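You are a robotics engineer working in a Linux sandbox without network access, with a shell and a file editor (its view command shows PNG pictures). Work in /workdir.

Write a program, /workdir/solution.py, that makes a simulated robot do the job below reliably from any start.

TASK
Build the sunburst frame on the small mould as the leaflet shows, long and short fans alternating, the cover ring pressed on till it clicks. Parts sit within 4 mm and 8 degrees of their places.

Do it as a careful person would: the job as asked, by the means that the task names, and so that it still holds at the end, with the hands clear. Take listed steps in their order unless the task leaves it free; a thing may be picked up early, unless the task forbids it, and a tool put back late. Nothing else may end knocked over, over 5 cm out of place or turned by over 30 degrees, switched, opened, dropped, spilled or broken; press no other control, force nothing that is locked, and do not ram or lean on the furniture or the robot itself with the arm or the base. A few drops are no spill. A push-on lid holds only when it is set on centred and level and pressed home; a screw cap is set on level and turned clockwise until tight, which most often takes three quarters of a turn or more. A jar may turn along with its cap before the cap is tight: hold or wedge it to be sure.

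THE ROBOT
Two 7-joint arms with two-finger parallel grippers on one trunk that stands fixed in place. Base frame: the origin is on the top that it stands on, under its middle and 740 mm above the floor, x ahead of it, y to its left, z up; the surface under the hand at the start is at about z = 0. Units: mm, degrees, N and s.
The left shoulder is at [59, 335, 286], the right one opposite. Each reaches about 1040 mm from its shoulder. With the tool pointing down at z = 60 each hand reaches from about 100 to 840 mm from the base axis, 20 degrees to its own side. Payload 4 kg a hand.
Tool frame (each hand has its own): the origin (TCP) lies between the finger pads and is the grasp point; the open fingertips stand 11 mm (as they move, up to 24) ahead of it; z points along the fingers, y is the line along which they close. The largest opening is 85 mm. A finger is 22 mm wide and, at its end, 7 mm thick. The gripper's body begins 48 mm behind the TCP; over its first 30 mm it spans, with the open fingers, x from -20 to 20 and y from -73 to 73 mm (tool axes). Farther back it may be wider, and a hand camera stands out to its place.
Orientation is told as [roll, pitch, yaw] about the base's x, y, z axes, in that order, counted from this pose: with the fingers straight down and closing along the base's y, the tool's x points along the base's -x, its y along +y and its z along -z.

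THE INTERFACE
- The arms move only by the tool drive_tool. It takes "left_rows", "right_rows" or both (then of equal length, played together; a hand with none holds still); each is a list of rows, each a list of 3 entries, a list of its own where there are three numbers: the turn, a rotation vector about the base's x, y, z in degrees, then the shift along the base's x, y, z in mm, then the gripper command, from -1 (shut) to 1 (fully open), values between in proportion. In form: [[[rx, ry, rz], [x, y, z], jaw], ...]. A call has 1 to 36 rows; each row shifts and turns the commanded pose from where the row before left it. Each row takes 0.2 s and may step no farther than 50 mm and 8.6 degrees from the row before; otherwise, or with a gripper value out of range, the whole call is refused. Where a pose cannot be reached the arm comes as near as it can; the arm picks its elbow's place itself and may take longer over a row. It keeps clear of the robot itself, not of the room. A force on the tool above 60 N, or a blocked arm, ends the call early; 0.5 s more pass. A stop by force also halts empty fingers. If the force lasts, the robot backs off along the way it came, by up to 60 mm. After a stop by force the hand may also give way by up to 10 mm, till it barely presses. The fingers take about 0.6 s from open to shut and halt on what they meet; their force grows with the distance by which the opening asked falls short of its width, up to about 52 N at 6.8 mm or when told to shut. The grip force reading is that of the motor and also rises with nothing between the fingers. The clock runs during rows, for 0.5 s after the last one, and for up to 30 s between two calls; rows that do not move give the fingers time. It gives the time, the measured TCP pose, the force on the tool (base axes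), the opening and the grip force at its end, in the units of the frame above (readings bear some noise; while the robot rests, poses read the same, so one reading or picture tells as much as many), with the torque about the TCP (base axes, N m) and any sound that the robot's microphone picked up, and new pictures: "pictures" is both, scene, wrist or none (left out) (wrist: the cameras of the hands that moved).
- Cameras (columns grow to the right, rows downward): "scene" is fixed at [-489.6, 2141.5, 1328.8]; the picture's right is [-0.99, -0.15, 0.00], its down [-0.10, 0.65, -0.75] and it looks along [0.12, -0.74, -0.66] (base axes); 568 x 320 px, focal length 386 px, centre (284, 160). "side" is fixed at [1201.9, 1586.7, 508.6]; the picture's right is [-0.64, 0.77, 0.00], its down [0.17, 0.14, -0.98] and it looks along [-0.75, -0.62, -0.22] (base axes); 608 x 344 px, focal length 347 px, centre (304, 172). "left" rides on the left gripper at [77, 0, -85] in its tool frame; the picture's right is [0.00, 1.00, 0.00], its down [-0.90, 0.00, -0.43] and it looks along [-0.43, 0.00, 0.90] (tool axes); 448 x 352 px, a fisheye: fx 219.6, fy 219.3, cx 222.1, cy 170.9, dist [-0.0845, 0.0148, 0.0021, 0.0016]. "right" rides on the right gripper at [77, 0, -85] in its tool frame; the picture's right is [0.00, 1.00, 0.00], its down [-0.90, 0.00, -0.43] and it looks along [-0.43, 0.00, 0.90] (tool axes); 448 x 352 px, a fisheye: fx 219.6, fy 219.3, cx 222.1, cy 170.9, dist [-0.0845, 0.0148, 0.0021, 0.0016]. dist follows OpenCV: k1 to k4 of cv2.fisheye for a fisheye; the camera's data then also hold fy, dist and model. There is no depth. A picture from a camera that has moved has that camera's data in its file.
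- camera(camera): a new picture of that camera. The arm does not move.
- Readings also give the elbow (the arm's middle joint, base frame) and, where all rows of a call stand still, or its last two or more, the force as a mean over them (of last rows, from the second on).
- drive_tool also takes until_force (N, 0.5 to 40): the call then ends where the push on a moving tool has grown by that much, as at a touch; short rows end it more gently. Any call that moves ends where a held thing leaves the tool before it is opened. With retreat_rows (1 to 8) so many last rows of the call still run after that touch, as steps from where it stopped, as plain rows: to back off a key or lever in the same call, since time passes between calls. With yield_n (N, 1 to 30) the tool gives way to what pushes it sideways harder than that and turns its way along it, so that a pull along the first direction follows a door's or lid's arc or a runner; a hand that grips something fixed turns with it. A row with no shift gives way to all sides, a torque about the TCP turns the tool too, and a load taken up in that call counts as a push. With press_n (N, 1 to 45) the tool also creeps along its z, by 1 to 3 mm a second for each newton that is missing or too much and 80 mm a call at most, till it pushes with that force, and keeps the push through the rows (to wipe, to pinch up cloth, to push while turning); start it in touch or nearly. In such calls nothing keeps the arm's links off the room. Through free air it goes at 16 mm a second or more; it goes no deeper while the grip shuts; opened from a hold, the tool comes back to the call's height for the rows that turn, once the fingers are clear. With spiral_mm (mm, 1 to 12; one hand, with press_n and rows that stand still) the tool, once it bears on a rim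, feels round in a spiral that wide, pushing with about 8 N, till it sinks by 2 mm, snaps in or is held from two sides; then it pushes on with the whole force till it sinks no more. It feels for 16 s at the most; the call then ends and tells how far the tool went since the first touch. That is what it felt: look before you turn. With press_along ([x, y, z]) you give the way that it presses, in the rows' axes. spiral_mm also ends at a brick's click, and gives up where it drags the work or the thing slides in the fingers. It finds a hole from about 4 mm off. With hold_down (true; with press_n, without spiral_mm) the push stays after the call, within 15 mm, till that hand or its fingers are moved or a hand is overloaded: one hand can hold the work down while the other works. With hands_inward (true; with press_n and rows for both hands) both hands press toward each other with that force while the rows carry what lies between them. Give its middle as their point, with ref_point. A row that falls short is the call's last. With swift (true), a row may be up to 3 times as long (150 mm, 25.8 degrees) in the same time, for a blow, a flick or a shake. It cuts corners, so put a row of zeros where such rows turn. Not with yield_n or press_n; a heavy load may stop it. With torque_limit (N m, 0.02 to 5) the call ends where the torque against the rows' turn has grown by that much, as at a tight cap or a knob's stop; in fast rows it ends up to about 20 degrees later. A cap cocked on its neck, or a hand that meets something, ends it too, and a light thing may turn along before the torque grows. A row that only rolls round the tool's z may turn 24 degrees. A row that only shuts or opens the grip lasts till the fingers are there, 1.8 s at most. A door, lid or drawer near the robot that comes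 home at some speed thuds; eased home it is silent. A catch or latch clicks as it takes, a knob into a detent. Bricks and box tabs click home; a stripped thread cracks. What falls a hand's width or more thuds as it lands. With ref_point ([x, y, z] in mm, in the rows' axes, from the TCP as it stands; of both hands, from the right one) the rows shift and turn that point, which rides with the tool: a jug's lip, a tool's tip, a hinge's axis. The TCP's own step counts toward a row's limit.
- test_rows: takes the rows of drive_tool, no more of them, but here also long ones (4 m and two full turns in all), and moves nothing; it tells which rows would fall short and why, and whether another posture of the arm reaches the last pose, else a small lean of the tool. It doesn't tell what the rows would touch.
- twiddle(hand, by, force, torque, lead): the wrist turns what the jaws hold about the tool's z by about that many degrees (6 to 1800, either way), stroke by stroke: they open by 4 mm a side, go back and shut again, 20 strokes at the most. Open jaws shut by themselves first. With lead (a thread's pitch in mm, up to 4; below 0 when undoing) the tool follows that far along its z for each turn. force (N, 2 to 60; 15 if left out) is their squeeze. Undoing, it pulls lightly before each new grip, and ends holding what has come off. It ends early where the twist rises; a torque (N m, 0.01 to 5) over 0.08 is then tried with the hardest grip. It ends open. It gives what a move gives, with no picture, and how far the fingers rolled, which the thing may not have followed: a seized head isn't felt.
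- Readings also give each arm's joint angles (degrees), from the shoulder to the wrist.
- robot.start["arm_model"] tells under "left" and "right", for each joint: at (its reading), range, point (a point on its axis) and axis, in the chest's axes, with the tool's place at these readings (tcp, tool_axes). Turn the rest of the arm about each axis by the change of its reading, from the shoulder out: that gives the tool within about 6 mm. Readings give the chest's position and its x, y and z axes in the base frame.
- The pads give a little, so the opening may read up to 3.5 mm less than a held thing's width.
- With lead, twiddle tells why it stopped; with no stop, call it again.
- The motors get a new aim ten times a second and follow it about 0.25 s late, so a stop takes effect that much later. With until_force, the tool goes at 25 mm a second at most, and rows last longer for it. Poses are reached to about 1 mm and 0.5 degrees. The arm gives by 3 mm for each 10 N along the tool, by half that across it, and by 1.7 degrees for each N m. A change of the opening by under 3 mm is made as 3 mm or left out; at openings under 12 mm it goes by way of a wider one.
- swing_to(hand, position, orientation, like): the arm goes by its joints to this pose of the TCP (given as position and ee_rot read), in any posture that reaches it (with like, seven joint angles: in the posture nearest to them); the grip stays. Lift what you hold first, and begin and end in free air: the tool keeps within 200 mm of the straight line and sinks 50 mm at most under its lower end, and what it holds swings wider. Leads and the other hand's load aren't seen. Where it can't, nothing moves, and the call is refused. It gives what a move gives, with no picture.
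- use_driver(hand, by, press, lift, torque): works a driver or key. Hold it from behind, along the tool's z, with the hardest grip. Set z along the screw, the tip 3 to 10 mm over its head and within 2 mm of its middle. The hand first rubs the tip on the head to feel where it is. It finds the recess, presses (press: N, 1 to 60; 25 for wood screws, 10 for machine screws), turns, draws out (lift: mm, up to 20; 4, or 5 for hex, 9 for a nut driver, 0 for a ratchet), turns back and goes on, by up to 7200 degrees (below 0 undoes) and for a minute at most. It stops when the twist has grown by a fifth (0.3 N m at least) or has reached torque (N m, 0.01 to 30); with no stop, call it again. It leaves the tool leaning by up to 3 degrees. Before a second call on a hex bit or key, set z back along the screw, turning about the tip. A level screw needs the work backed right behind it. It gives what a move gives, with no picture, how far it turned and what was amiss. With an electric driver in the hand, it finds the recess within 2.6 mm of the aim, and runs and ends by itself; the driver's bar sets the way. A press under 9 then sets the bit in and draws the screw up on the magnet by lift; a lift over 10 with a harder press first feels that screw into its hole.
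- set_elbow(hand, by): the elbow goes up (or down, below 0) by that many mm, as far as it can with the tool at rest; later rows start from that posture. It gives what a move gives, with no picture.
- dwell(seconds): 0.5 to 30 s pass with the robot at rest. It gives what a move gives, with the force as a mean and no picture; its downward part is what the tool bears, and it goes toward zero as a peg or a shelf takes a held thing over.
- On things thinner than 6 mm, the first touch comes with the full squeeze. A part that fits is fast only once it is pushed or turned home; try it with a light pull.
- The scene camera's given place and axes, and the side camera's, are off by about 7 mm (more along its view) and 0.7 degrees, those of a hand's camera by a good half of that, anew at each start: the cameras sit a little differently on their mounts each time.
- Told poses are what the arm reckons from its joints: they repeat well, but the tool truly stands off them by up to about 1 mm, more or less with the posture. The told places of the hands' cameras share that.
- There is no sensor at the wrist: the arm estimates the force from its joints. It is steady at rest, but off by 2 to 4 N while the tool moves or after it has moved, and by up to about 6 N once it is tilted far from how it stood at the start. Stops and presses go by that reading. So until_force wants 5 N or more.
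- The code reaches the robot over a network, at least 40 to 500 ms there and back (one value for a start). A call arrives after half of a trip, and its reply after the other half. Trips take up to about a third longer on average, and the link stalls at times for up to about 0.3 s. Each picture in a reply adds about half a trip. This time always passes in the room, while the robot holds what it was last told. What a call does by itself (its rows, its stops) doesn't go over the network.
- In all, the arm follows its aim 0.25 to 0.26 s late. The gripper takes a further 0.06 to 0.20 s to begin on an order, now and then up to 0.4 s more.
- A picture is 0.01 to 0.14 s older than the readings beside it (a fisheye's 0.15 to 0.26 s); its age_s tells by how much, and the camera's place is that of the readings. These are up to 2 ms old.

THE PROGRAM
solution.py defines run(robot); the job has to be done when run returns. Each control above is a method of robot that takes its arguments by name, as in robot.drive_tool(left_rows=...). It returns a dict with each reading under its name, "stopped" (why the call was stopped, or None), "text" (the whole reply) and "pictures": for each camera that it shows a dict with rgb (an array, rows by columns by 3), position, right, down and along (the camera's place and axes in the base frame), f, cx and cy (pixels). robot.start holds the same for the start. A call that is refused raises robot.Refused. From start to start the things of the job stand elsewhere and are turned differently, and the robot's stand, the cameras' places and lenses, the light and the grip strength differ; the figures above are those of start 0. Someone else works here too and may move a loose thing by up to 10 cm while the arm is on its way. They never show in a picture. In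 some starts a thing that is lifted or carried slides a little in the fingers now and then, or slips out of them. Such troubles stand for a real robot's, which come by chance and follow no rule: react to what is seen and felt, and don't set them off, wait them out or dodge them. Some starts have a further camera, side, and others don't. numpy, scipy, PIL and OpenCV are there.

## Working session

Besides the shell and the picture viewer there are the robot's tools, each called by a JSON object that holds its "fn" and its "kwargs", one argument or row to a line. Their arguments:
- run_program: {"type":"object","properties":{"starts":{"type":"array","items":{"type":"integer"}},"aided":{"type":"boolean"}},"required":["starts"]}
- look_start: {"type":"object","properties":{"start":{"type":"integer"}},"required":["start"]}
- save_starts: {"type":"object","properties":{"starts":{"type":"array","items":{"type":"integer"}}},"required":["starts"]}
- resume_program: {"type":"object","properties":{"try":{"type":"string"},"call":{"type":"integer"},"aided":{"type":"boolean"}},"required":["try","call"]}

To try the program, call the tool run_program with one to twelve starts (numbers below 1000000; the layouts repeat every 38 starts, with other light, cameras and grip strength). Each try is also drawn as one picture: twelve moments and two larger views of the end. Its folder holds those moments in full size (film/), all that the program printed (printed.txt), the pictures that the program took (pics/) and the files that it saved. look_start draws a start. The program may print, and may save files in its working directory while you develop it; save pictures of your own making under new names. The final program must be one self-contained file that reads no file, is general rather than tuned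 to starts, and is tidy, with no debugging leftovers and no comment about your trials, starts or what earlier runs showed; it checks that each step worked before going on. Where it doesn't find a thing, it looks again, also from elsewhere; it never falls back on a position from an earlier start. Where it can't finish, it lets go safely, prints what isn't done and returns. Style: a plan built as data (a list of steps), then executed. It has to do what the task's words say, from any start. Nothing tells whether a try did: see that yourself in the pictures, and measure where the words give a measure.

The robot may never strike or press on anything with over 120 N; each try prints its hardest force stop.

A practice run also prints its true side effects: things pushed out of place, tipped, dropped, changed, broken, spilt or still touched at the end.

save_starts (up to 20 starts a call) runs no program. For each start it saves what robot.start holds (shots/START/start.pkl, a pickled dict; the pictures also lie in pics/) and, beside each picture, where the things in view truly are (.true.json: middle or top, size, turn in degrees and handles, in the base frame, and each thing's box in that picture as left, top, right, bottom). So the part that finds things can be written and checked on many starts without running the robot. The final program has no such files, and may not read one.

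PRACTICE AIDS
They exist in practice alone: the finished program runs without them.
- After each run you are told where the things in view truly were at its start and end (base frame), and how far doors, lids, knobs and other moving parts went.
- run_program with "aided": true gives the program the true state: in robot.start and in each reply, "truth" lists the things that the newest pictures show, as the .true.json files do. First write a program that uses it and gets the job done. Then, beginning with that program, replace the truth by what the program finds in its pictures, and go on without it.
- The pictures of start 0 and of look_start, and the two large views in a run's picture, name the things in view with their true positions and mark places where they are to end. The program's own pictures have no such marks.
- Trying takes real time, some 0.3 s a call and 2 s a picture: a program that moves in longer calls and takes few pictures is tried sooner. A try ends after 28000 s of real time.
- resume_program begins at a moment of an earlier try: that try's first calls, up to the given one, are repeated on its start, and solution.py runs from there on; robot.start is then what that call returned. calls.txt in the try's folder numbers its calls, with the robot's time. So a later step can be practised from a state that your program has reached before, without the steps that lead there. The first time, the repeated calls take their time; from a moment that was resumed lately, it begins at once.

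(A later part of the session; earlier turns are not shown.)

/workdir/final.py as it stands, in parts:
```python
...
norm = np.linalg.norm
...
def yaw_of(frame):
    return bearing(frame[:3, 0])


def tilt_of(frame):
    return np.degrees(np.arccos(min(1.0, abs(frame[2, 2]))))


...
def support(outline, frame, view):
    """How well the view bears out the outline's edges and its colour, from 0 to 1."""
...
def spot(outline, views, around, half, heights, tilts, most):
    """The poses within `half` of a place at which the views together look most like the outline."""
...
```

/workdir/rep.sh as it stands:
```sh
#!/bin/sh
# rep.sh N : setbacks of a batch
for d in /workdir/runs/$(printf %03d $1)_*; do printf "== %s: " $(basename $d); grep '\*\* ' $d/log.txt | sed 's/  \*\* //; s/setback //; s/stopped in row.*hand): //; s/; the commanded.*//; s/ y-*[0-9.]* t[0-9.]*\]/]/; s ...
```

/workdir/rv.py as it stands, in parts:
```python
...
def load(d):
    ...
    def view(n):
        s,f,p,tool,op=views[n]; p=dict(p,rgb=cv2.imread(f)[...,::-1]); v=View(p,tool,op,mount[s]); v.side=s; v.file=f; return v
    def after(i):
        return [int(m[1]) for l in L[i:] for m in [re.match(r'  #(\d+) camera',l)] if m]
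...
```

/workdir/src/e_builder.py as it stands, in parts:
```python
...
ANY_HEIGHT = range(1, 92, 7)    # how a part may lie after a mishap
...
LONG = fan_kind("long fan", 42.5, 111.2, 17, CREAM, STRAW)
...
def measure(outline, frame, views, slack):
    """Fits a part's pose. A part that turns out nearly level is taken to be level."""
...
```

{"fn": "run_program", "kwargs": {
  "starts": [512,513,514,515,516,517,518,519]
}}

```text
start 512: the program ran to its end; ended at 836 s after 408 calls; force stops 0; side effects: none; picture: runs/032_start512/film.png
truly, at the start (base frame, mm): outer hoop middle [528.0, -342.0, 15.0], turned 90.0 degrees; slotted ring middle [528.0, -342.0, 18.0], turned 90.0 degrees; long ray fan middle [727.0, 215.0, 22.0], turned 90.0 degrees; long ray fan middle [685.0, 215.0, 22.0], turned 90.0 degrees; long ray fan middle [643.0, 215.0, 22.0], turned 90.0 degrees; long ray fan middle [601.0, 215.0, 22.0], turned 90.0 degrees; long ray fan middle [559.0, 215.0, 22.0], turned 90.0 degrees; long ray fan middle [517.0, 215.0, 22.0], turned 90.0 degrees; long ray fan middle [475.0, 215.0, 22.0], turned 90.0 degrees; long ray fan middle [433.0, 215.0, 22.0], turned 90.0 degrees; short ray fan middle [727.0, 346.0, 22.0], turned 90.0 degrees; short ray fan middle [685.0, 346.0, 22.0], turned 90.0 degrees; short ray fan middle [643.0, 346.0, 22.0], turned 90.0 degrees; short ray fan middle [601.0, 345.0, 22.0], turned 90.0 degrees; short ray fan middle [559.0, 345.0, 22.0], turned 90.0 degrees; short ray fan middle [517.0, 345.0, 22.0], turned 90.0 degrees
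truly, at the end (base frame, mm): outer hoop middle [556.0, -21.0, 60.0], turned 90.0 degrees; slotted ring middle [556.0, -20.0, 66.0], turned 90.0 degrees; long ray fan middle [454.0, -20.0, 68.0], turned -180.0 degrees; long ray fan middle [485.0, 51.0, 68.0], turned 136.0 degrees; long ray fan middle [556.0, 81.0, 68.0], turned 91.0 degrees; long ray fan middle [483.0, -91.0, 68.0], turned -136.0 degrees; long ray fan middle [555.0, -120.0, 68.0], turned -90.0 degrees; long ray fan middle [627.0, -92.0, 68.0], turned -45.0 degrees; long ray fan middle [657.0, -20.0, 68.0], turned 0.0 degrees; long ray fan middle [627.0, 52.0, 68.0], turned 46.0 degrees; short ray fan middle [521.0, 64.0, 68.0], turned 113.0 degrees; short ray fan middle [472.0, 14.0, 68.0], turned 159.0 degrees; short ray fan middle [521.0, -104.0, 68.0], turned -114.0 degrees; short ray fan middle [471.0, -54.0, 68.0], turned -158.0 degrees; short ray fan middle [590.0, -104.0, 68.0], turned -69.0 degrees; short ray fan middle [591.0, 65.0, 68.0], turned 68.0 degrees
The sunburst frame is built.

start 513: the program ran to its end; ended at 737 s after 407 calls; force stops 0; side effects: none; picture: runs/032_start513/film.png
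truly, at the start (base frame, mm): outer hoop middle [478.0, -392.0, 15.0], turned 90.0 degrees; slotted ring middle [478.0, -392.0, 18.0], turned 90.0 degrees; long ray fan middle [677.0, 166.0, 22.0], turned 90.0 degrees; long ray fan middle [635.0, 166.0, 22.0], turned 90.0 degrees; long ray fan middle [593.0, 166.0, 22.0], turned 90.0 degrees; long ray fan middle [551.0, 166.0, 22.0], turned 90.0 degrees; long ray fan middle [509.0, 166.0, 22.0], turned 90.0 degrees; long ray fan middle [467.0, 166.0, 22.0], turned 90.0 degrees; long ray fan middle [425.0, 166.0, 22.0], turned 90.0 degrees; long ray fan middle [383.0, 166.0, 22.0], turned 90.0 degrees; short ray fan middle [677.0, 296.0, 22.0], turned 90.0 degrees; short ray fan middle [635.0, 296.0, 22.0], turned 90.0 degrees; short ray fan middle [593.0, 296.0, 22.0], turned 90.0 degrees; short ray fan middle [551.0, 296.0, 22.0], turned 90.0 degrees; short ray fan middle [509.0, 296.0, 22.0], turned 90.0 degrees; short ray fan middle [467.0, 296.0, 22.0], turned 90.0 degrees
truly, at the end (base frame, mm): outer hoop middle [504.0, -71.0, 60.0], turned 91.0 degrees; slotted ring middle [505.0, -71.0, 66.0], turned 91.0 degrees; long ray fan middle [405.0, -71.0, 68.0], turned 179.0 degrees; long ray fan middle [433.0, 1.0, 68.0], turned 134.0 degrees; long ray fan middle [505.0, 31.0, 68.0], turned 89.0 degrees; long ray fan middle [576.0, 2.0, 68.0], turned 46.0 degrees; long ray fan middle [606.0, -70.0, 68.0], turned 1.0 degrees; long ray fan middle [576.0, -142.0, 68.0], turned -46.0 degrees; long ray fan middle [434.0, -142.0, 68.0], turned -136.0 degrees; long ray fan middle [505.0, -172.0, 68.0], turned -91.0 degrees; short ray fan middle [420.0, -107.0, 68.0], turned -158.0 degrees; short ray fan middle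 [422.0, -36.0, 68.0], turned 156.0 degrees; short ray fan middle [470.0, 14.0, 68.0], turned 112.0 degrees; short ray fan middle [471.0, -155.0, 68.0], turned -113.0 degrees; short ray fan middle [590.0, -105.0, 68.0], turned -23.0 degrees; short ray fan middle [540.0, 14.0, 68.0], turned 68.0 degrees
The sunburst frame is built.

start 514: the program ran to its end; ended at 751 s after 407 calls; force stops 0; side effects: none; picture: runs/032_start514/film.png
truly, at the start (base frame, mm): outer hoop middle [528.0, -342.0, 15.0], turned 90.0 degrees; slotted ring middle [528.0, -342.0, 18.0], turned 90.0 degrees; long ray fan middle [727.0, 216.0, 22.0], turned 90.0 degrees; long ray fan middle [685.0, 216.0, 22.0], turned 90.0 degrees; long ray fan middle [643.0, 216.0, 22.0], turned 90.0 degrees; long ray fan middle [601.0, 216.0, 22.0], turned 90.0 degrees; long ray fan middle [559.0, 216.0, 22.0], turned 90.0 degrees; long ray fan middle [517.0, 216.0, 22.0], turned 90.0 degrees; long ray fan middle [475.0, 216.0, 22.0], turned 90.0 degrees; long ray fan middle [433.0, 216.0, 22.0], turned 90.0 degrees; short ray fan middle [727.0, 346.0, 22.0], turned 90.0 degrees; short ray fan middle [685.0, 346.0, 22.0], turned 90.0 degrees; short ray fan middle [643.0, 346.0, 22.0], turned 90.0 degrees; short ray fan middle [601.0, 346.0, 22.0], turned 90.0 degrees; short ray fan middle [559.0, 346.0, 22.0], turned 90.0 degrees; short ray fan middle [517.0, 346.0, 22.0], turned 90.0 degrees
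truly, at the end (base frame, mm): outer hoop middle [557.0, -21.0, 60.0], turned 90.0 degrees; slotted ring middle [556.0, -21.0, 66.0], turned 90.0 degrees; long ray fan middle [484.0, -91.0, 68.0], turned -136.0 degrees; long ray fan middle [455.0, -20.0, 68.0], turned 179.0 degrees; long ray fan middle [484.0, 51.0, 68.0], turned 135.0 degrees; long ray fan middle [555.0, 80.0, 68.0], turned 90.0 degrees; long ray fan middle [555.0, -121.0, 68.0], turned -91.0 degrees; long ray fan middle [627.0, -91.0, 68.0], turned -43.0 degrees; long ray fan middle [656.0, -20.0, 68.0], turned 1.0 degrees; long ray fan middle [626.0, 51.0, 68.0], turned 46.0 degrees; short ray fan middle [520.0, 64.0, 68.0], turned 113.0 degrees; short ray fan middle [591.0, 64.0, 68.0], turned 68.0 degrees; short ray fan middle [471.0, 15.0, 68.0], turned 157.0 degrees; short ray fan middle [521.0, -104.0, 68.0], turned -113.0 degrees; short ray fan middle [471.0, -56.0, 68.0], turned -158.0 degrees; short ray fan middle [591.0, -105.0, 68.0], turned -66.0 degrees
The sunburst frame is built.

start 515: the program ran to its end; ended at 1277 s after 616 calls; force stops 0; side effects: none; picture: runs/032_start515/film.png
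truly, at the start (base frame, mm): outer hoop middle [528.0, -342.0, 15.0], turned 90.0 degrees; slotted ring middle [528.0, -342.0, 18.0], turned 90.0 degrees; long ray fan middle [727.0, 216.0, 22.0], turned 90.0 degrees; long ray fan middle [685.0, 216.0, 22.0], turned 90.0 degrees; long ray fan middle [643.0, 216.0, 22.0], turned 90.0 degrees; long ray fan middle [601.0, 216.0, 22.0], turned 90.0 degrees; long ray fan middle [559.0, 216.0, 22.0], turned 90.0 degrees; long ray fan middle [517.0, 216.0, 22.0], turned 90.0 degrees; long ray fan middle [475.0, 216.0, 22.0], turned 90.0 degrees; long ray fan middle [433.0, 216.0, 22.0], turned 90.0 degrees; short ray fan middle [727.0, 346.0, 22.0], turned 90.0 degrees; short ray fan middle [685.0, 346.0, 22.0], turned 90.0 degrees; short ray fan middle [643.0, 346.0, 22.0], turned 90.0 degrees; short ray fan middle [601.0, 346.0, 22.0], turned 90.0 degrees; short ray fan middle [559.0, 346.0, 22.0], turned 90.0 degrees; short ray fan middle [517.0, 346.0, 22.0], turned 90.0 degrees
truly, at the end (base frame, mm): outer hoop middle [557.0, -22.0, 60.0], turned 90.0 degrees; slotted ring middle [556.0, -20.0, 66.0], turned 90.0 degrees; long ray fan middle [455.0, -20.0, 68.0], turned -180.0 degrees; long ray fan middle [485.0, 52.0, 68.0], turned 135.0 degrees; long ray fan middle [556.0, 80.0, 68.0], turned 91.0 degrees; long ray fan middle [485.0, -92.0, 68.0], turned -134.0 degrees; long ray fan middle [556.0, -122.0, 68.0], turned -91.0 degrees; long ray fan middle [628.0, -93.0, 68.0], turned -45.0 degrees; long ray fan middle [656.0, -20.0, 68.0], turned 0.0 degrees; long ray fan middle [628.0, 50.0, 68.0], turned 45.0 degrees; short ray fan middle [522.0, 64.0, 68.0], turned 113.0 degrees; short ray fan middle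 [472.0, 15.0, 68.0], turned 158.0 degrees; short ray fan middle [521.0, -105.0, 68.0], turned -113.0 degrees; short ray fan middle [472.0, -55.0, 68.0], turned -158.0 degrees; short ray fan middle [590.0, -105.0, 68.0], turned -69.0 degrees; short ray fan middle [640.0, 14.0, 68.0], turned 23.0 degrees
The sunburst frame is built.

start 516: the program ran to its end; ended at 715 s after 417 calls; force stops 0; side effects: none; picture: runs/032_start516/film.png
truly, at the start (base frame, mm): outer hoop middle [478.0, -342.0, 15.0], turned 90.0 degrees; slotted ring middle [478.0, -342.0, 18.0], turned 90.0 degrees; long ray fan middle [677.0, 216.0, 22.0], turned 90.0 degrees; long ray fan middle [635.0, 216.0, 22.0], turned 90.0 degrees; long ray fan middle [593.0, 216.0, 22.0], turned 90.0 degrees; long ray fan middle [551.0, 216.0, 22.0], turned 90.0 degrees; long ray fan middle [509.0, 216.0, 22.0], turned 90.0 degrees; long ray fan middle [467.0, 216.0, 22.0], turned 90.0 degrees; long ray fan middle [425.0, 216.0, 22.0], turned 90.0 degrees; long ray fan middle [383.0, 216.0, 22.0], turned 90.0 degrees; short ray fan middle [677.0, 346.0, 22.0], turned 90.0 degrees; short ray fan middle [635.0, 346.0, 22.0], turned 90.0 degrees; short ray fan middle [593.0, 346.0, 22.0], turned 90.0 degrees; short ray fan middle [551.0, 346.0, 22.0], turned 90.0 degrees; short ray fan middle [509.0, 346.0, 22.0], turned 90.0 degrees; short ray fan middle [467.0, 346.0, 22.0], turned 90.0 degrees
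truly, at the end (base frame, mm): outer hoop middle [506.0, -19.0, 60.0], turned 90.0 degrees; slotted ring middle [504.0, -19.0, 66.0], turned 91.0 degrees; long ray fan middle [433.0, -91.0, 68.0], turned -135.0 degrees; long ray fan middle [404.0, -20.0, 68.0], turned 180.0 degrees; long ray fan middle [434.0, 52.0, 68.0], turned 133.0 degrees; long ray fan middle [504.0, 81.0, 68.0], turned 89.0 degrees; long ray fan middle [505.0, -120.0, 68.0], turned -89.0 degrees; long ray fan middle [575.0, -91.0, 68.0], turned -45.0 degrees; long ray fan middle [604.0, -19.0, 68.0], turned 0.0 degrees; long ray fan middle [576.0, 52.0, 68.0], turned 44.0 degrees; short ray fan middle [587.0, 15.0, 68.0], turned 22.0 degrees; short ray fan middle [469.0, 65.0, 68.0], turned 111.0 degrees; short ray fan middle [539.0, 65.0, 68.0], turned 66.0 degrees; short ray fan middle [421.0, 16.0, 68.0], turned 156.0 degrees; short ray fan middle [588.0, -53.0, 68.0], turned -22.0 degrees; short ray fan middle [421.0, -54.0, 68.0], turned -159.0 degrees
The sunburst frame is built.

start 517: the program ran to its end; ended at 843 s after 408 calls; force stops 0; side effects: none; picture: runs/032_start517/film.png
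truly, at the start (base frame, mm): outer hoop middle [528.0, -342.0, 15.0], turned 90.0 degrees; slotted ring middle [528.0, -342.0, 18.0], turned 90.0 degrees; long ray fan middle [727.0, 216.0, 22.0], turned 90.0 degrees; long ray fan middle [685.0, 216.0, 22.0], turned 90.0 degrees; long ray fan middle [643.0, 216.0, 22.0], turned 90.0 degrees; long ray fan middle [601.0, 216.0, 22.0], turned 90.0 degrees; long ray fan middle [559.0, 216.0, 22.0], turned 90.0 degrees; long ray fan middle [517.0, 216.0, 22.0], turned 90.0 degrees; long ray fan middle [475.0, 216.0, 22.0], turned 90.0 degrees; long ray fan middle [433.0, 216.0, 22.0], turned 90.0 degrees; short ray fan middle [727.0, 346.0, 22.0], turned 90.0 degrees; short ray fan middle [685.0, 346.0, 22.0], turned 90.0 degrees; short ray fan middle [643.0, 346.0, 22.0], turned 90.0 degrees; short ray fan middle [601.0, 346.0, 22.0], turned 90.0 degrees; short ray fan middle [559.0, 346.0, 22.0], turned 90.0 degrees; short ray fan middle [517.0, 346.0, 22.0], turned 90.0 degrees
truly, at the end (base frame, mm): outer hoop middle [556.0, -20.0, 60.0], turned 90.0 degrees; slotted ring middle [556.0, -19.0, 66.0], turned 91.0 degrees; long ray fan middle [485.0, -91.0, 68.0], turned -135.0 degrees; long ray fan middle [455.0, -20.0, 68.0], turned -179.0 degrees; long ray fan middle [485.0, 52.0, 68.0], turned 135.0 degrees; long ray fan middle [556.0, 81.0, 68.0], turned 90.0 degrees; long ray fan middle [556.0, -119.0, 68.0], turned -91.0 degrees; long ray fan middle [628.0, -90.0, 68.0], turned -46.0 degrees; long ray fan middle [656.0, -19.0, 68.0], turned -1.0 degrees; long ray fan middle [627.0, 52.0, 68.0], turned 44.0 degrees; short ray fan middle [590.0, 65.0, 68.0], turned 67.0 degrees; short ray fan middle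 [640.0, 16.0, 68.0], turned 21.0 degrees; short ray fan middle [521.0, -103.0, 68.0], turned -113.0 degrees; short ray fan middle [472.0, -55.0, 68.0], turned -157.0 degrees; short ray fan middle [471.0, 15.0, 68.0], turned 158.0 degrees; short ray fan middle [521.0, 64.0, 68.0], turned 113.0 degrees
The sunburst frame is built.

start 518: the program ran to its end; ended at 862 s after 423 calls; force stops 0; side effects: none; picture: runs/032_start518/film.png
truly, at the start (base frame, mm): outer hoop middle [528.0, -342.0, 15.0], turned 90.0 degrees; slotted ring middle [528.0, -342.0, 18.0], turned 90.0 degrees; long ray fan middle [727.0, 216.0, 22.0], turned 90.0 degrees; long ray fan middle [685.0, 216.0, 22.0], turned 90.0 degrees; long ray fan middle [643.0, 216.0, 22.0], turned 90.0 degrees; long ray fan middle [601.0, 216.0, 22.0], turned 90.0 degrees; long ray fan middle [559.0, 216.0, 22.0], turned 90.0 degrees; long ray fan middle [517.0, 216.0, 22.0], turned 90.0 degrees; long ray fan middle [475.0, 216.0, 22.0], turned 90.0 degrees; long ray fan middle [433.0, 216.0, 22.0], turned 90.0 degrees; short ray fan middle [727.0, 346.0, 22.0], turned 90.0 degrees; short ray fan middle [685.0, 346.0, 22.0], turned 90.0 degrees; short ray fan middle [643.0, 346.0, 22.0], turned 90.0 degrees; short ray fan middle [601.0, 346.0, 22.0], turned 90.0 degrees; short ray fan middle [559.0, 346.0, 22.0], turned 90.0 degrees; short ray fan middle [517.0, 346.0, 22.0], turned 90.0 degrees
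truly, at the end (base frame, mm): outer hoop middle [556.0, -20.0, 60.0], turned 90.0 degrees; slotted ring middle [556.0, -19.0, 66.0], turned 90.0 degrees; long ray fan middle [555.0, -120.0, 68.0], turned -91.0 degrees; long ray fan middle [484.0, -91.0, 68.0], turned -136.0 degrees; long ray fan middle [454.0, -20.0, 68.0], turned -179.0 degrees; long ray fan middle [484.0, 52.0, 68.0], turned 136.0 degrees; long ray fan middle [556.0, 81.0, 68.0], turned 90.0 degrees; long ray fan middle [626.0, -92.0, 68.0], turned -47.0 degrees; long ray fan middle [657.0, -20.0, 68.0], turned -1.0 degrees; long ray fan middle [627.0, 51.0, 68.0], turned 44.0 degrees; short ray fan middle [590.0, 64.0, 68.0], turned 68.0 degrees; short ray fan middle [639.0, 15.0, 68.0], turned 22.0 degrees; short ray fan middle [521.0, 64.0, 68.0], turned 114.0 degrees; short ray fan middle [641.0, -55.0, 68.0], turned -24.0 degrees; short ray fan middle [472.0, 15.0, 68.0], turned 159.0 degrees; short ray fan middle [521.0, -104.0, 68.0], turned -114.0 degrees
The sunburst frame is built.

start 519: the program ran to its end; ended at 1100 s after 629 calls; force stops 0; side effects: none; picture: runs/032_start519/film.png
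truly, at the start (base frame, mm): outer hoop middle [528.0, -242.0, 15.0], turned 90.0 degrees; slotted ring middle [528.0, -242.0, 18.0], turned 90.0 degrees; long ray fan middle [727.0, 316.0, 22.0], turned 90.0 degrees; long ray fan middle [685.0, 316.0, 22.0], turned 90.0 degrees; long ray fan middle [643.0, 316.0, 22.0], turned 90.0 degrees; long ray fan middle [601.0, 316.0, 22.0], turned 90.0 degrees; long ray fan middle [559.0, 316.0, 22.0], turned 90.0 degrees; long ray fan middle [517.0, 316.0, 22.0], turned 90.0 degrees; long ray fan middle [475.0, 316.0, 22.0], turned 90.0 degrees; long ray fan middle [433.0, 316.0, 22.0], turned 90.0 degrees; short ray fan middle [727.0, 446.0, 22.0], turned 90.0 degrees; short ray fan middle [685.0, 446.0, 22.0], turned 90.0 degrees; short ray fan middle [643.0, 446.0, 22.0], turned 90.0 degrees; short ray fan middle [601.0, 446.0, 22.0], turned 90.0 degrees; short ray fan middle [559.0, 446.0, 22.0], turned 90.0 degrees; short ray fan middle [517.0, 446.0, 22.0], turned 90.0 degrees
truly, at the end (base frame, mm): outer hoop middle [556.0, 81.0, 60.0], turned 90.0 degrees; slotted ring middle [554.0, 80.0, 66.0], turned 90.0 degrees; long ray fan middle [625.0, 152.0, 68.0], turned 46.0 degrees; long ray fan middle [654.0, 81.0, 68.0], turned 1.0 degrees; long ray fan middle [453.0, 79.0, 68.0], turned -179.0 degrees; long ray fan middle [554.0, 181.0, 68.0], turned 90.0 degrees; long ray fan middle [626.0, 9.0, 68.0], turned -45.0 degrees; long ray fan middle [555.0, -21.0, 68.0], turned -90.0 degrees; long ray fan middle [484.0, 8.0, 68.0], turned -134.0 degrees; long ray fan middle [483.0, 151.0, 68.0], turned 135.0 degrees; short ray fan middle [519.0, -3.0, 68.0], turned -113.0 degrees; short ray fan middle [469.0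, 45.0, 68.0], turned -159.0 degrees; short ray fan middle [469.0, 115.0, 68.0], turned 157.0 degrees; short ray fan middle [519.0, 165.0, 68.0], turned 112.0 degrees; short ray fan middle [590.0, -4.0, 68.0], turned -67.0 degrees; short ray fan middle [638.0, 116.0, 68.0], turned 24.0 degrees
The sunburst frame is built.
```

```bash
cd /workdir && ./rep.sh 32 && python3 t48.py 032 && for s in 515 519; do echo == $s; awk '/^put cover/{f=1} f' runs/032_start$s/log.txt | grep -v '^  #\|measure\|detect' | cut -c1-110 | head -120; done
```

```text
== 032_start512: OFFSET 1 -50;

== 032_start513: OFFSET 2 -69;

== 032_start514: OFFSET 1 -100;

== 032_start515: held thing left tool;fans have shifted;long did not go into its place;fans have shifted;OFFSET 1 -69;

== 032_start516: hoop was not where it had been seen;OFFSET 1 -166;

== 032_start517: OFFSET 1 60;

== 032_start518: hoop was not where it had been seen;OFFSET 1 6;

== 032_start519: held thing left tool;OFFSET 1 70;fans have shifted under cover ring;fans have shifted;fans have shifted;

8
check - pred(+28) [-0.17  0.33] [0.5  0.54]
check - pred(end) [-0.42  0.41 -0.14] [0.36 0.27 0.35]
inhand d [ 0.38 -0.15  0.21] [0.41 0.45 1.44]
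check - ring [ 0.36 -0.07] [0.76 0.86]
pred(+28) - ring [ 0.54 -0.4 ] [1. 1.]
== 515
put cover ring 0 [0.1 -47.1 28.8 y22.9 t0.1]
  ** OFFSET 1.6 -69
check cover ring 0
inspect
inspect
real 1798617704.2487817 1611.240924835205
== 519
put cover ring 0 [0.0 -47.6 28.4 y22.7 t0.2]
  ** OFFSET 1.6 70
check cover ring 0
inspect
  !! not seated long fan 2
  ** setback fans have shifted under the cover ring
find cover ring 0
take cover ring [553.7 81.8 70.7 y89.9 t0.0] [-33.6 -33.6 29.0 y-45.0 t0.0] None
lay_down cover ring [718.2 -141.0 38.0 y44.9 t0.0]
inspect
  !! not seated long fan 2
  !! not seated long fan 14
note_strays long fan [555.32223022  81.83120678  57.        ]
  ** setback fans have shifted
find long fan 2
take long fan [520.7 115.3 68.4 y137.4 t0.0] [42.5 0.0 15.2 y180.0 t0.0] 3
lay_on_rack long fan 3 [42.3 0.0 18.2 y-179.7 t0.1]
lay_down long fan [516.3 302.3 38.4 y-89.4 t0.1]
find long fan 2
take long fan [517.4 260.9 20.9 y90.9 t0.0] [42.5 0.0 15.2 y180.0 t0.0] None
put long fan 2 [42.8 0.0 13.9 y-179.9 t0.0]
check long fan 2
find long fan 14
take long fan [586.3 113.0 67.2 y46.5 t0.0] [42.5 0.0 15.2 y180.0 t0.0] 6
lay_on_rack long fan 6 [42.6 0.0 16.9 y-179.8 t0.1]
lay_down long fan [516.7 303.6 37.8 y-89.0 t0.1]
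find long fan 14
take long fan [518.0 261.1 20.0 y91.4 t0.0] [42.5 0.0 15.2 y180.0 t0.0] None
put long fan 14 [42.6 0.0 13.2 y179.9 t0.2]
check long fan 14
inspect
  !! not seated long fan 0
note_strays long fan [553.49071578  80.90961775  57.        ]
  ** setback fans have shifted
find long fan 0
take long fan [554.3 127.1 68.0 y92.7 t0.0] [42.5 0.0 15.2 y180.0 t0.0] 6
lay_on_rack long fan 6 [42.9 0.0 17.5 y180.0 t0.3]
lay_down long fan [516.8 303.9 37.6 y-88.6 t0.3]
find long fan 0
take long fan [518.1 261.7 20.0 y91.4 t0.0] [42.5 0.0 15.2 y180.0 t0.0] None
put long fan 0 [43.3 0.0 12.8 y-179.9 t0.1]
check long fan 0
inspect
find cover ring 0
take cover ring [683.5 -107.2 8.6 y89.9 t0.0] [-43.9 -18.2 29.0 y-67.5 t0.0] None
put cover ring 0 [-0.3 -47.9 28.8 y-67.6 t0.1]
check cover ring 0
inspect
inspect
real 1798617691.9381354 1373.3721792697906
```

```bash
cd /workdir && for s in 512 513 514 515 516 517 518 519; do echo == $s; grep '^mount' runs/032_start$s/log.txt | cut -c1-100; awk '/^put cover/{f=1} f' runs/032_start$s/log.txt | head -18 | grep 'measure\|OFFSET\|until' | cut -c1-130; done
```

```text
== 512
mount left [-2.99  0.49  0.44] [-0.09   0.284  0.204] [554.9 -20.3 57.0 y0.0 t0.0] 0.96 0.93 0.86 0.
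mount right [-0.86 -2.88 -0.44] [ 0.107  0.101 -0.194] [555.9 -19.8 57.0 y0.0 t0.0] 0.85 0.90 0.91 0
   measure track slotted ring [555.6 -19.7 57.0 y89.7 t0.0] d [ 0.9 -0.8  0. ] [ 0.   0.  -0.2] sup 0.98
   measure in_hand cover ring [555.7 -21.6 100.8 y-0.1 t0.0] d [ 0.2 -0.6  0.9] [-0.2  0.2 -0. ] sup 0.91
  ** OFFSET 1.5 -50
  #378 t762 r n22 until_force=6 [575.1, -63.2, 99.5] [-0.1, 0.2, -157.4] Fz 2.4 op 36.5 stopped in row 20 (right hand): the force 
   measure track slotted ring [557.2 -20.7 57.0 y89.9 t0.0] d [-1.  -1.6  0. ] [0.  0.  0.2] sup 0.29
   measure sits cover ring [556.7 -19.7 70.7 y89.7 t0.0] d [ 0.  -1.1  0.2] [ 0.  0. -0.] sup 0.91
== 513
mount left [ 2.27 -3.81  5.58] [-0.681  0.478  0.361] [504.7 -70.0 57.0 y0.0 t0.0] 0.92 0.95 0.83 0.
mount right [-0.64  2.43  0.99] [-0.197  0.051 -0.082] [503.9 -70.2 57.0 y0.0 t0.0] 0.80 0.86 0.81 0
   measure track slotted ring [503.4 -70.9 57.0 y90.4 t0.0] d [-0.4  0.6  0. ] [0.  0.  0.1] sup 0.98
   measure in_hand cover ring [505.2 -71.3 100.8 y0.0 t0.0] d [ 0.9 -0.6  0.8] [0.1 0.  0. ] sup 0.89
  ** OFFSET 2.0 -69
  #378 t673 r n22 until_force=6 [522.3, -115.6, 99.7] [0.1, 0.1, -157.6] Fz 1.9 op 36.4 stopped in row 21 (right hand): the force 
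   measure track slotted ring [504.2 -70.6 57.0 y91.0 t0.0] d [ 0.3 -0.7  0. ] [0.  0.  0.5] sup 0.19
   measure sits cover ring [503.9 -71.8 71.0 y90.4 t0.0] d [-0.9 -0.4  0.5] [0. 0. 0.] sup 0.98
== 514
mount left [0.48 0.42 1.89] [0.22  0.337 0.11 ] [555.1 -19.7 57.0 y0.0 t0.0] 0.94 0.93 0.81 0.89 0.9
mount right [-1.95  5.86  8.44] [0.379 0.505 0.024] [554.5 -20.1 57.0 y0.0 t0.0] 0.82 0.91 0.88 0.91
   measure track slotted ring [554.7 -20.8 57.0 y90.1 t0.0] d [-0.7  0.8  0. ] [ 0.   0.  -0.1] sup 0.99
   measure in_hand cover ring [555.1 -20.3 100.6 y0.0 t0.0] d [0.2 0.2 0.5] [0.1 0.  0. ] sup 0.94
  ** OFFSET 1.3 -100
  #378 t687 r n22 until_force=6 [573.4, -65.9, 98.8] [0.1, -0.1, -157.7] Fz 0.3 op 36.3 stopped in row 22 (right hand): the force 
   measure track slotted ring [554.6 -19.3 57.0 y90.3 t0.0] d [1.5 0.1 0. ] [0.  0.  0.2] sup 0.17
   measure sits cover ring [555.1 -21.6 71.0 y90.1 t0.0] d [-0.8 -0.4  0.5] [ 0.  0. -0.] sup 0.97
== 515
mount left [0.91 3.54 0.83] [-0.268 -0.045 -0.232] [555.4 -19.8 57.0 y0.0 t0.0] 0.94 0.88 0.81 0.84 
mount right [ 2.48 -1.69  9.55] [-0.214  0.043  0.091] [556.1 -19.9 57.0 y0.0 t0.0] 0.85 0.93 0.88 0
   measure track slotted ring [556.5 -19.6 57.0 y89.6 t0.0] d [ 0.3 -0.7  0. ] [ 0.   0.  -0.3] sup 0.99
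   measure in_hand cover ring [556.4 -20.2 97.4 y0.2 t0.0] d [ 0.3 -0.2 -3.5] [-0.1  0.1 -0. ] sup 0.92
  ** OFFSET 1.6 -69
  #587 t1211 r n22 until_force=6 [575.2, -63.9, 102.8] [-0.1, 0.1, -156.9] Fz -0.8 op 36.3 stopped in row 21 (right hand): the for
   measure track slotted ring [557.6 -19.4 57.0 y90.4 t0.0] d [ 0.2 -1.2  0. ] [0.  0.  0.8] sup 0.23
   measure sits cover ring [557.3 -20.2 70.6 y89.6 t0.0] d [-0.6 -0.8  0.1] [ 0.  0. -0.] sup 0.98
== 516
mount left [ 0.24 -1.35  4.27] [0.123 0.164 0.335] [504.6 -19.7 57.0 y0.0 t0.0] 0.90 0.92 0.81 0.86 
mount right [-1.17  3.37  3.69] [-0.218 -0.092  0.034] [504.1 -19.2 57.0 y0.0 t0.0] 0.83 0.91 0.88 0
   measure track slotted ring [503.6 -18.2 57.0 y89.8 t0.0] d [0.9 0.8 0. ] [0.  0.  0.1] sup 0.97
   measure in_hand cover ring [504.5 -18.3 101.2 y0.1 t0.0] d [-0.   0.8  0.8] [-0.3 -0.  -0. ] sup 0.91
  ** OFFSET 1.5 -166
  #388 t654 r n22 until_force=6 [521.0, -63.7, 98.6] [-0.1, -0.1, -157.6] Fz 2.5 op 36.4 stopped in row 22 (right hand): the force
   measure track slotted ring [503.4 -19.2 57.0 y89.8 t0.0] d [-1.   0.1  0. ] [0. 0. 0.] sup 0.19
   measure sits cover ring [502.5 -18.5 71.0 y89.8 t0.0] d [-0.3  1.1  0.5] [ 0.  0. -0.] sup 0.98
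== 517
mount left [-1.63 -0.63  2.42] [-0.325  0.333 -0.258] [555.3 -19.4 57.0 y0.0 t0.0] 0.97 0.96 0.79 0.
mount right [ 1.38 -0.52  4.23] [-0.346 -0.003  0.124] [555.8 -19.8 57.0 y0.0 t0.0] 0.82 0.88 0.87 0
   measure track slotted ring [556.3 -19.8 57.0 y90.6 t0.0] d [-0.1 -0.5  0. ] [0.  0.  0.2] sup 0.96
   measure in_hand cover ring [557.1 -19.6 100.6 y-0.1 t0.0] d [ 1.2 -0.3  0.1] [-0.  0. -0.] sup 0.91
  ** OFFSET 1.4 60
  #378 t770 r n22 until_force=6 [574.6, -62.2, 100.3] [0.0, -0.2, -157.4] Fz 0.6 op 36.4 stopped in row 20 (right hand): the force
   measure track slotted ring [556.0 -17.2 57.0 y90.6 t0.0] d [2.6 0.3 0. ] [ 0.  0. -0.] sup 0.06
   measure sits cover ring [556.5 -18.1 71.4 y90.6 t0.0] d [ 1.7 -0.1  0.9] [ 0.  0. -0.] sup 0.98
== 518
mount left [ 2.9  -0.38 -4.28] [-0.194  0.184  0.204] [555.4 -20.9 57.0 y0.0 t0.0] 0.93 0.94 0.84 0.
mount right [-1.16  1.87  3.51] [-0.058 -0.117  0.076] [555.1 -21.0 57.0 y0.0 t0.0] 0.83 0.92 0.90 0
   measure track slotted ring [555.2 -21.2 57.0 y90.1 t0.0] d [ 0.6 -0.3  0. ] [ 0.  0. -0.] sup 0.98
   measure in_hand cover ring [555.8 -22.3 101.2 y0.0 t0.0] d [ 0.2 -0.5  0.7] [ 0.  0. -0.] sup 0.92
  ** OFFSET 1.3 6
  #394 t792 r n22 until_force=6 [574.9, -63.9, 99.9] [0.0, 0.0, -157.4] Fz 2.3 op 36.4 stopped in row 22 (right hand): the force o
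   measure track slotted ring [556.5 -19.5 57.0 y90.2 t0.0] d [ 1.6 -1.3  0. ] [0.  0.  0.1] sup 0.22
   measure sits cover ring [556.6 -20.3 70.8 y90.1 t0.0] d [ 0.9 -1.4  0.3] [ 0.  0. -0.] sup 0.98
== 519
mount left [2.64 1.79 8.25] [-0.129  0.306 -0.27 ] [554.4 80.1 57.0 y0.0 t0.0] 0.91 0.97 0.76 0.81 0
mount right [ 0.49  3.18 -5.7 ] [-0.325 -0.25   0.034] [554.1 79.8 57.0 y0.0 t0.0] 0.88 0.90 0.71 0.
   measure track slotted ring [554.0 79.9 57.0 y89.9 t0.0] d [ 0.2 -0.2  0. ] [ 0.   0.  -0.1] sup 0.99
   measure in_hand cover ring [554.2 79.9 101.7 y0.0 t0.0] d [0.6 0.1 1.2] [0.1 0.1 0. ] sup 0.90
  ** OFFSET 1.6 70
  #434 t739 r n22 until_force=6 [572.5, 37.3, 99.0] [0.2, -0.1, -157.3] Fz 1.8 op 36.9 stopped in row 22 (right hand): the force o
   measure track slotted ring [553.9 81.8 57.0 y91.9 t0.0] d [1.9 0.2 0. ] [0. 0. 2.] sup 0.26
   measure sits cover ring [553.3 81.4 70.6 y89.9 t0.0] d [1.5 0.7 0.1] [ 0.  0. -0.] sup 0.97
```

```bash
cd /workdir && f=runs/032_start515/log.txt; n=$(grep -n 'held thing left' $f | head -1 | cut -d: -f1); sed -n "$((n-8)),\$p" $f | grep -v 'measure track\|camera' | awk '/^find short fan 1$/{exit} {print}' | grep -v '^  #.* n[0-9]* \[' | cut -c1-190 | head -150
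```

```text
   measure find long fan [475.2 160.0 21.3 y90.2 t0.0] d [-0.   0.1  0.9] [0. 0. 0.] sup 0.97 0.96
take long fan [475.2 160.0 21.3 y90.2 t0.0] [42.5 0.0 15.2 y180.0 t0.0] None
  #190 t368 l n9 until_force=8 [475.3, 202.2, 35.6] [0.3, 0.0, 90.4] Fz 0.4 op 23.9  
put long fan 12 [42.3 0.0 13.7 y179.9 t0.2]
  ** setback stopped in row 8 (left hand): the held thing left the tool; the commanded pose is now the measured one
  !! put Setback('stopped in row 8 (left hand): the held thing left the tool; the commanded pose is now the measured one')
comb long fan 12 [551.36839024 121.67373547 134.44402308]
   measure sits long fan [603.6 -18.2 66.5 y-0.3 t0.0] d [ 2.9  0.6 -1.5] [ 0.   0.  -0.7] sup 0.09 0.09 0.26
  !! not seated long fan 12
note_strays long fan [551.36839024 121.67373547 134.44402308]
   detect long fan 0.80[528.8 89.8 72.4 y90.5 t32.9] 0.74[433.1 159.7 23.2 y90.2 t0.0] 0.50[505.8 -33.3 52.8 y64.7 t29.1] 0.43[512.9 -9.6 61.7 y45.5 t29.0] 0.42[530.2 214.0 21.0 y-87.9 t13.0
find long fan 12
   detect long fan 0.74[528.7 74.3 22.0 y90.2 t0.0] 0.95[425.7 155.1 7.4 y90.1 t0.0]
   measure far long fan [529.1 89.6 71.1 y90.5 t32.6] d [ 0.5 -0.3 -0.9] [-0.3 -0.3  0. ] sup 0.95
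   detect long fan 0.95[529.2 89.8 71.9 y90.6 t32.9] 0.50[557.1 47.3 61.2 y93.1 t18.5] 0.41[487.1 64.0 57.4 y42.8 t20.7]
   measure find long fan [529.2 89.8 71.9 y90.6 t32.8] d [-0. -0.  0.] [-0.  -0.1  0. ] sup 0.95 0.91 0.95 0.90
take long fan [529.2 89.8 71.9 y90.6 t32.8] [42.5 0.0 15.2 y180.0 t0.0] 4
  #211 t412 l n9 until_force=8 [528.6, 133.7, 63.4] [-0.4, 32.8, 90.4] Fz 1.4 op 18.9  
lay_on_rack long fan 4 [41.8 0.0 16.8 y179.9 t0.3]
lay_down long fan [559.1 202.0 36.9 y-90.0 t0.3]
  #217 t424 l n10 until_force=6 [558.8, 201.6, 38.5] [-0.3, -0.1, 90.0] Fz 0.3 op 12.1 stopped in row 10 (left hand): the force on the tool changed by as much as was asked; the comma 
find long fan 12
   detect long fan 0.97[559.3 160.7 20.4 y90.1 t0.0] 0.82[432.7 160.0 21.2 y90.3 t0.0] 0.41[570.2 351.7 20.5 y-85.9 t0.0] 0.50[413.5 357.0 16.5 y-75.5 t0.0] 0.41[453.0 176.6 8.1 y1.3 t0.0] 0
   measure far long fan [559.3 160.7 20.2 y90.1 t0.0] d [ 0.4 -0.1  0.2] [ 0.   0.  -0.1] sup 0.97
   measure find long fan [559.6 160.6 21.2 y90.3 t0.0] d [-0.  -0.1  0.9] [0.  0.  0.2] sup 0.97 0.96
take long fan [559.6 160.6 21.2 y90.3 t0.0] [42.5 0.0 15.2 y180.0 t0.0] None
  #225 t436 l n9 until_force=8 [558.9, 203.3, 35.4] [0.1, 0.1, 90.6] Fz 2.3 op 23.9  
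put long fan 12 [42.6 0.0 13.6 y-179.7 t0.1]
   measure in_hand long fan [600.5 -19.6 98.0 y0.4 t0.0] d [ 0.1  0.1 -0. ] [ 0.2  0.2 -0. ] sup 0.87
  #231 t447 l n11 until_force=6 [643.1, -19.0, 81.8] [0.1, 0.0, 0.3] Fz 2.8 op 11.5  
check long fan 12
   measure sits long fan [601.1 -20.5 67.8 y1.1 t0.0] d [ 0.3 -0.5 -0.2] [0.  0.  0.6] sup 0.81
find long fan 14
   detect long fan 0.97[433.2 160.1 20.5 y90.2 t0.0] 0.43[444.4 348.0 24.3 y-86.1 t0.0] 0.49[446.1 365.9 3.3 y-91.7 t0.0] 0.41[423.3 351.9 20.3 y-95.0 t0.0] 0.52[420.7 365.4 4.8 y-88.7 t0.0]
   measure far long fan [433.2 160.1 20.4 y90.2 t0.0] d [ 0.2 -0.3  0. ] [ 0.  0. -0.] sup 0.97
   measure find long fan [433.2 160.1 21.0 y90.2 t0.0] d [-0.   0.   0.6] [0. 0. 0.] sup 0.97 0.96
take long fan [433.2 160.1 21.0 y90.2 t0.0] [42.5 0.0 15.2 y180.0 t0.0] None
  #242 t464 l n9 until_force=8 [433.1, 203.0, 35.4] [0.1, -0.1, 90.5] Fz 0.7 op 23.6  
put long fan 14 [42.8 0.0 13.5 y179.8 t0.1]
   measure in_hand long fan [588.0 12.3 98.3 y45.5 t0.0] d [ 0.4 -0.1  0.1] [-0.1 -0.1 -0. ] sup 0.89
  #248 t475 l n11 until_force=6 [618.1, 42.3, 81.8] [0.2, 0.0, 44.8] Fz 0.7 op 11.5  
check long fan 14
   measure sits long fan [588.0 12.7 67.4 y44.8 t0.0] d [ 0.7 -0.6 -0.6] [ 0.   0.  -0.4] sup 0.86
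```

```bash
cd /workdir && f=runs/032_start515/log.txt; n=$(grep -n '^inspect' $f | head -1 | cut -d: -f1); sed -n "$n,\$p" $f | awk '/^find cover/{exit} {print}' | grep -v 'camera\|detect' | grep -v '^  #.* n[0-9]* \[' | awk '/measure sits/{keep=$0; next} /not seated/{print keep} {print}' | grep -v 'measure track.* sup 0.9\|measure far\|measure find\|until_force=8' | cut -c1-170 | head -130
```

```text
inspect
   measure sits long fan [556.5 22.6 66.4 y89.6 t0.0] d [-2.9 -1.2 -1.6] [ 0.   0.  -0.2] sup 0.22 0.37 0.21 0.00
  !! not seated long fan 0
note_strays long fan [555.75714762 -19.99845399  57.        ]
  ** setback fans have shifted
find long fan 0
survey long fan (560, 0, 0)
survey long fan (700, 0, 0)
survey long fan (560, -280, 0)
  #411 t784 swing left [388.5, 555.3, 360.5] [0.0, 0.1, -180.0] [-32.6, 11.6, 2.7, 83.5, -0.6, 84.9, 35.2] None
survey long fan (380, 0, 0)
survey long fan (700, -280, 0)
survey long fan (380, -280, 0)
survey long fan (560, 280, 0)
  #447 t908 swing right [390.2, -556.0, 360.1] [0.2, -0.1, -180.0] [-31.4, 11.9, 3.9, 83.2, -0.6, 84.9, 35.3] None
survey long fan (700, 280, 0)
take long fan [530.4 6.5 69.2 y135.2 t0.0] [42.5 0.0 15.2 y180.0 t0.0] 5
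lay_on_rack long fan 5 [42.7 0.0 17.1 y-179.7 t0.3]
lay_down long fan [432.7 202.8 38.1 y-89.5 t0.3]
  #475 t981 l n10 until_force=6 [432.8, 202.1, 40.3] [-0.3, 0.2, 90.3] Fz -0.2 op 12.1 stopped in row 10 (left hand): the force on the tool changed by as much as was aske
find long fan 0
take long fan [433.2 168.3 21.3 y90.7 t0.0] [42.5 0.0 15.2 y180.0 t0.0] None
put long fan 0 [42.6 0.0 13.8 y-179.8 t0.2]
   measure in_hand long fan [556.3 25.4 98.1 y89.8 t0.0] d [ 0.1 -0.   0. ] [-0.1 -0.1  0. ] sup 0.92
  #489 t1002 l n11 until_force=6 [556.1, 67.5, 104.1] [0.0, 0.1, 90.5] Fz 1.2 op 11.5 stopped in row 6 (left hand): the force on the tool changed by as much as was asked;
   measure in_hand long fan [554.7 25.9 98.1 y89.8 t0.0] d [-0.2 -0.   0. ] [-0.1  0.3  0. ] sup 0.92
  #493 t1006 l n11 until_force=6 [554.6, 67.4, 104.2] [0.2, -0.2, 90.0] Fz 0.8 op 11.5 stopped in row 5 (left hand): the force on the tool changed by as much as was asked
  ** setback the long fan did not go into its place
  !! put Setback('the long fan did not go into its place')
lay_down long fan [432.7 210.7 36.4 y-89.3 t0.0] 80
  #496 t1019 l n33 until_force=6 [433.0, 211.3, 35.9] [0.1, 0.2, 91.0] Fz 1.8 op 11.5 stopped in row 33 (left hand): the force on the tool changed by as much as was asked
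comb long fan 0 [432.74585001 224.74456718  40.29838789]
   measure sits long fan [555.8 31.6 67.4 y87.7 t0.0] d [ 6.1 -0.9 -0.6] [ 0.   0.  -1.4] sup 0.41 0.37 0.18
  !! not seated long fan 0
note_strays long fan [432.74585001 224.74456718  40.29838789]
inspect
   measure sits long fan [523.3 14.4 67.9 y134.7 t0.0] d [ 1.6 -0.3 -0.1] [0.  0.  0.5] sup 0.12 0.14 0.09 0.00
  !! not seated long fan 2
note_strays long fan [556.12193598 -19.79449181  57.        ]
  ** setback fans have shifted
find long fan 0
take long fan [553.9 78.5 84.9 y78.1 t41.4] [42.5 0.0 15.2 y180.0 t0.0] 4
lay_on_rack long fan 4 [41.3 0.0 16.9 y179.9 t0.1]
lay_down long fan [559.4 202.0 38.0 y-89.8 t0.1]
  #527 t1101 l n10 until_force=6 [559.8, 202.2, 39.5] [0.2, 0.3, 90.1] Fz 0.9 op 11.5 stopped in row 10 (left hand): the force on the tool changed by as much as was asked
find long fan 0
take long fan [561.3 161.9 21.2 y91.1 t0.0] [42.5 0.0 15.2 y180.0 t0.0] None
put long fan 0 [42.6 0.0 14.0 y179.9 t0.1]
   measure in_hand long fan [555.7 24.6 98.1 y89.4 t0.0] d [-0.9 -0.1 -0. ] [ 0.2 -0.  -0. ] sup 0.81
  #541 t1123 l n11 until_force=6 [555.6, 67.9, 82.5] [0.0, -0.1, 90.2] Fz 0.3 op 11.5  
check long fan 0
find long fan 2
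take long fan [434.1 168.2 21.2 y91.0 t0.0] [42.5 0.0 15.2 y180.0 t0.0] None
put long fan 2 [42.4 0.0 14.3 y179.7 t0.1]
   measure in_hand long fan [524.3 12.0 98.3 y134.9 t0.0] d [-0.2 -0.1  0.2] [-0.1 -0.1 -0. ] sup 0.86
  #558 t1149 l n11 until_force=6 [494.2, 42.2, 82.8] [0.0, 0.2, 134.6] Fz 0.3 op 11.5  
check long fan 2
inspect
```

```bash
cd /workdir && f=runs/032_start515/log.txt; grep -n -A1 '^note_strays long fan \[55[56]' $f | cut -c1-420; n=$(grep -n '^survey long fan (700, 280' $f | cut -d: -f1); sed -n "$n,$((n+32))p" $f | grep -v '^  #' | cut -c1-220; cat > t49.py <<'EOF'
from rv import *
import time
d='runs/032_start515'; L,R,view,after,mould=load(d)
ins=[i for i,l in enumerate(L) if l.startswith('inspect')]
ims=[]
for i in ins[:2]:
    V=[view(n) for n in after(i)[:4]]; ims+=[cv2.imread(v.file) for v in V]
    for tilts in ((10,20,30),(10,20,30,40),(12,26,40)):
        t=time.time()
        F=[measure(LONG.outline,f,V,(5,5,5,6,6,3)) for f in spot(LONG.outline,V,mould['left'],130,ANY_HEIGHT,tilts,20)]
        print(tilts,'%.1fs'%(time.time()-t),[(f[:3,3].round(),round(yaw_of(f)),round(tilt_of(f)),np.round([support(LONG.outline,f,v) for v in V],2).tolist()) for f in F if norm(f[:2,3]-(554,78))<40])
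cv2.imwrite('v/o.png',np.vstack([np.hstack(ims[i:i+4]) for i in (0,4)]))
EOF
python3 t49.py
```

```text
648:note_strays long fan [555.75714762 -19.99845399  57.        ]
649-   detect long fan 0.41[597.1 -42.5 68.6 y-151.1 t14.8] 0.42[509.4 -10.3 71.5 y-72.1 t29.0] 0.43[599.7 -5.8 83.4 y-105.2 t30.5]
--
857:note_strays long fan [556.12193598 -19.79449181  57.        ]
858-   detect long fan 0.41[600.3 -45.2 42.1 y-151.4 t6.9] 0.42[600.2 -13.1 80.0 y-110.5 t32.0] 0.44[620.2 90.2 23.3 y-121.1 t31.6] 0.91[551.9 73.6 86.6 y77.1 t39.5] 0.50[552.6 8.4 90.3 y63.5 t28.3]
survey long fan (700, 280, 0)
   detect cover ring
   detect long fan 0.75[528.3 58.5 23.3 y65.9 t0.0] 0.54[519.0 8.9 69.5 y8.9 t0.0] 0.48[587.5 -55.0 71.4 y82.3 t0.0] 0.50[554.2 98.9 67.9 y-19.6 t0.0] 0.44[671.7 -17.7 63.7 y112.3 t0.0] 0.53[512.9 -10.6 78.0 y46.1 t0.0] 
   detect short fan
   detect long fan 0.41[577.9 53.0 8.5 y94.3 t0.0] 0.46[610.5 102.9 5.1 y177.5 t0.0] 0.41[551.9 104.2 23.0 y-160.1 t0.0]
   measure far long fan [530.2 6.5 70.0 y134.9 t0.0] d [ 1.8  1.1 -1.2] [0.  0.  0.8] sup 0.58
   detect long fan 0.41[439.5 -11.2 45.4 y61.9 t27.6]
   measure find long fan [530.4 6.5 69.2 y135.2 t0.0] d [-0.1  0.2 -0.8] [0.  0.  0.3] sup 0.57 0.56 0.58 0.75
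take long fan [530.4 6.5 69.2 y135.2 t0.0] [42.5 0.0 15.2 y180.0 t0.0] 5
lay_on_rack long fan 5 [42.7 0.0 17.1 y-179.7 t0.3]
lay_down long fan [432.7 202.8 38.1 y-89.5 t0.3]
(10, 20, 30) 9.6s [(array([ 552.,   67.,   85.]), 78, 37, [0.66, 0.63, 0.65, 0.0])]
(10, 20, 30, 40) 10.5s [(array([ 555.,   72.,   96.]), 80, 43, [0.85, 0.91, 0.94, 0.0])]
(12, 26, 40) 9.5s [(array([ 555.,   72.,   96.]), 80, 43, [0.85, 0.91, 0.94, 0.0])]
(10, 20, 30) 9.7s [(array([ 552.,   74.,   87.]), 77, 39, [0.91, 0.73, 0.92, 0.0])]
(10, 20, 30, 40) 10.7s [(array([ 552.,   72.,   91.]), 77, 40, [0.9, 0.77, 0.92, 0.0])]
(12, 26, 40) 9.6s [(array([ 552.,   72.,   91.]), 77, 40, [0.9, 0.77, 0.92, 0.0])]
```

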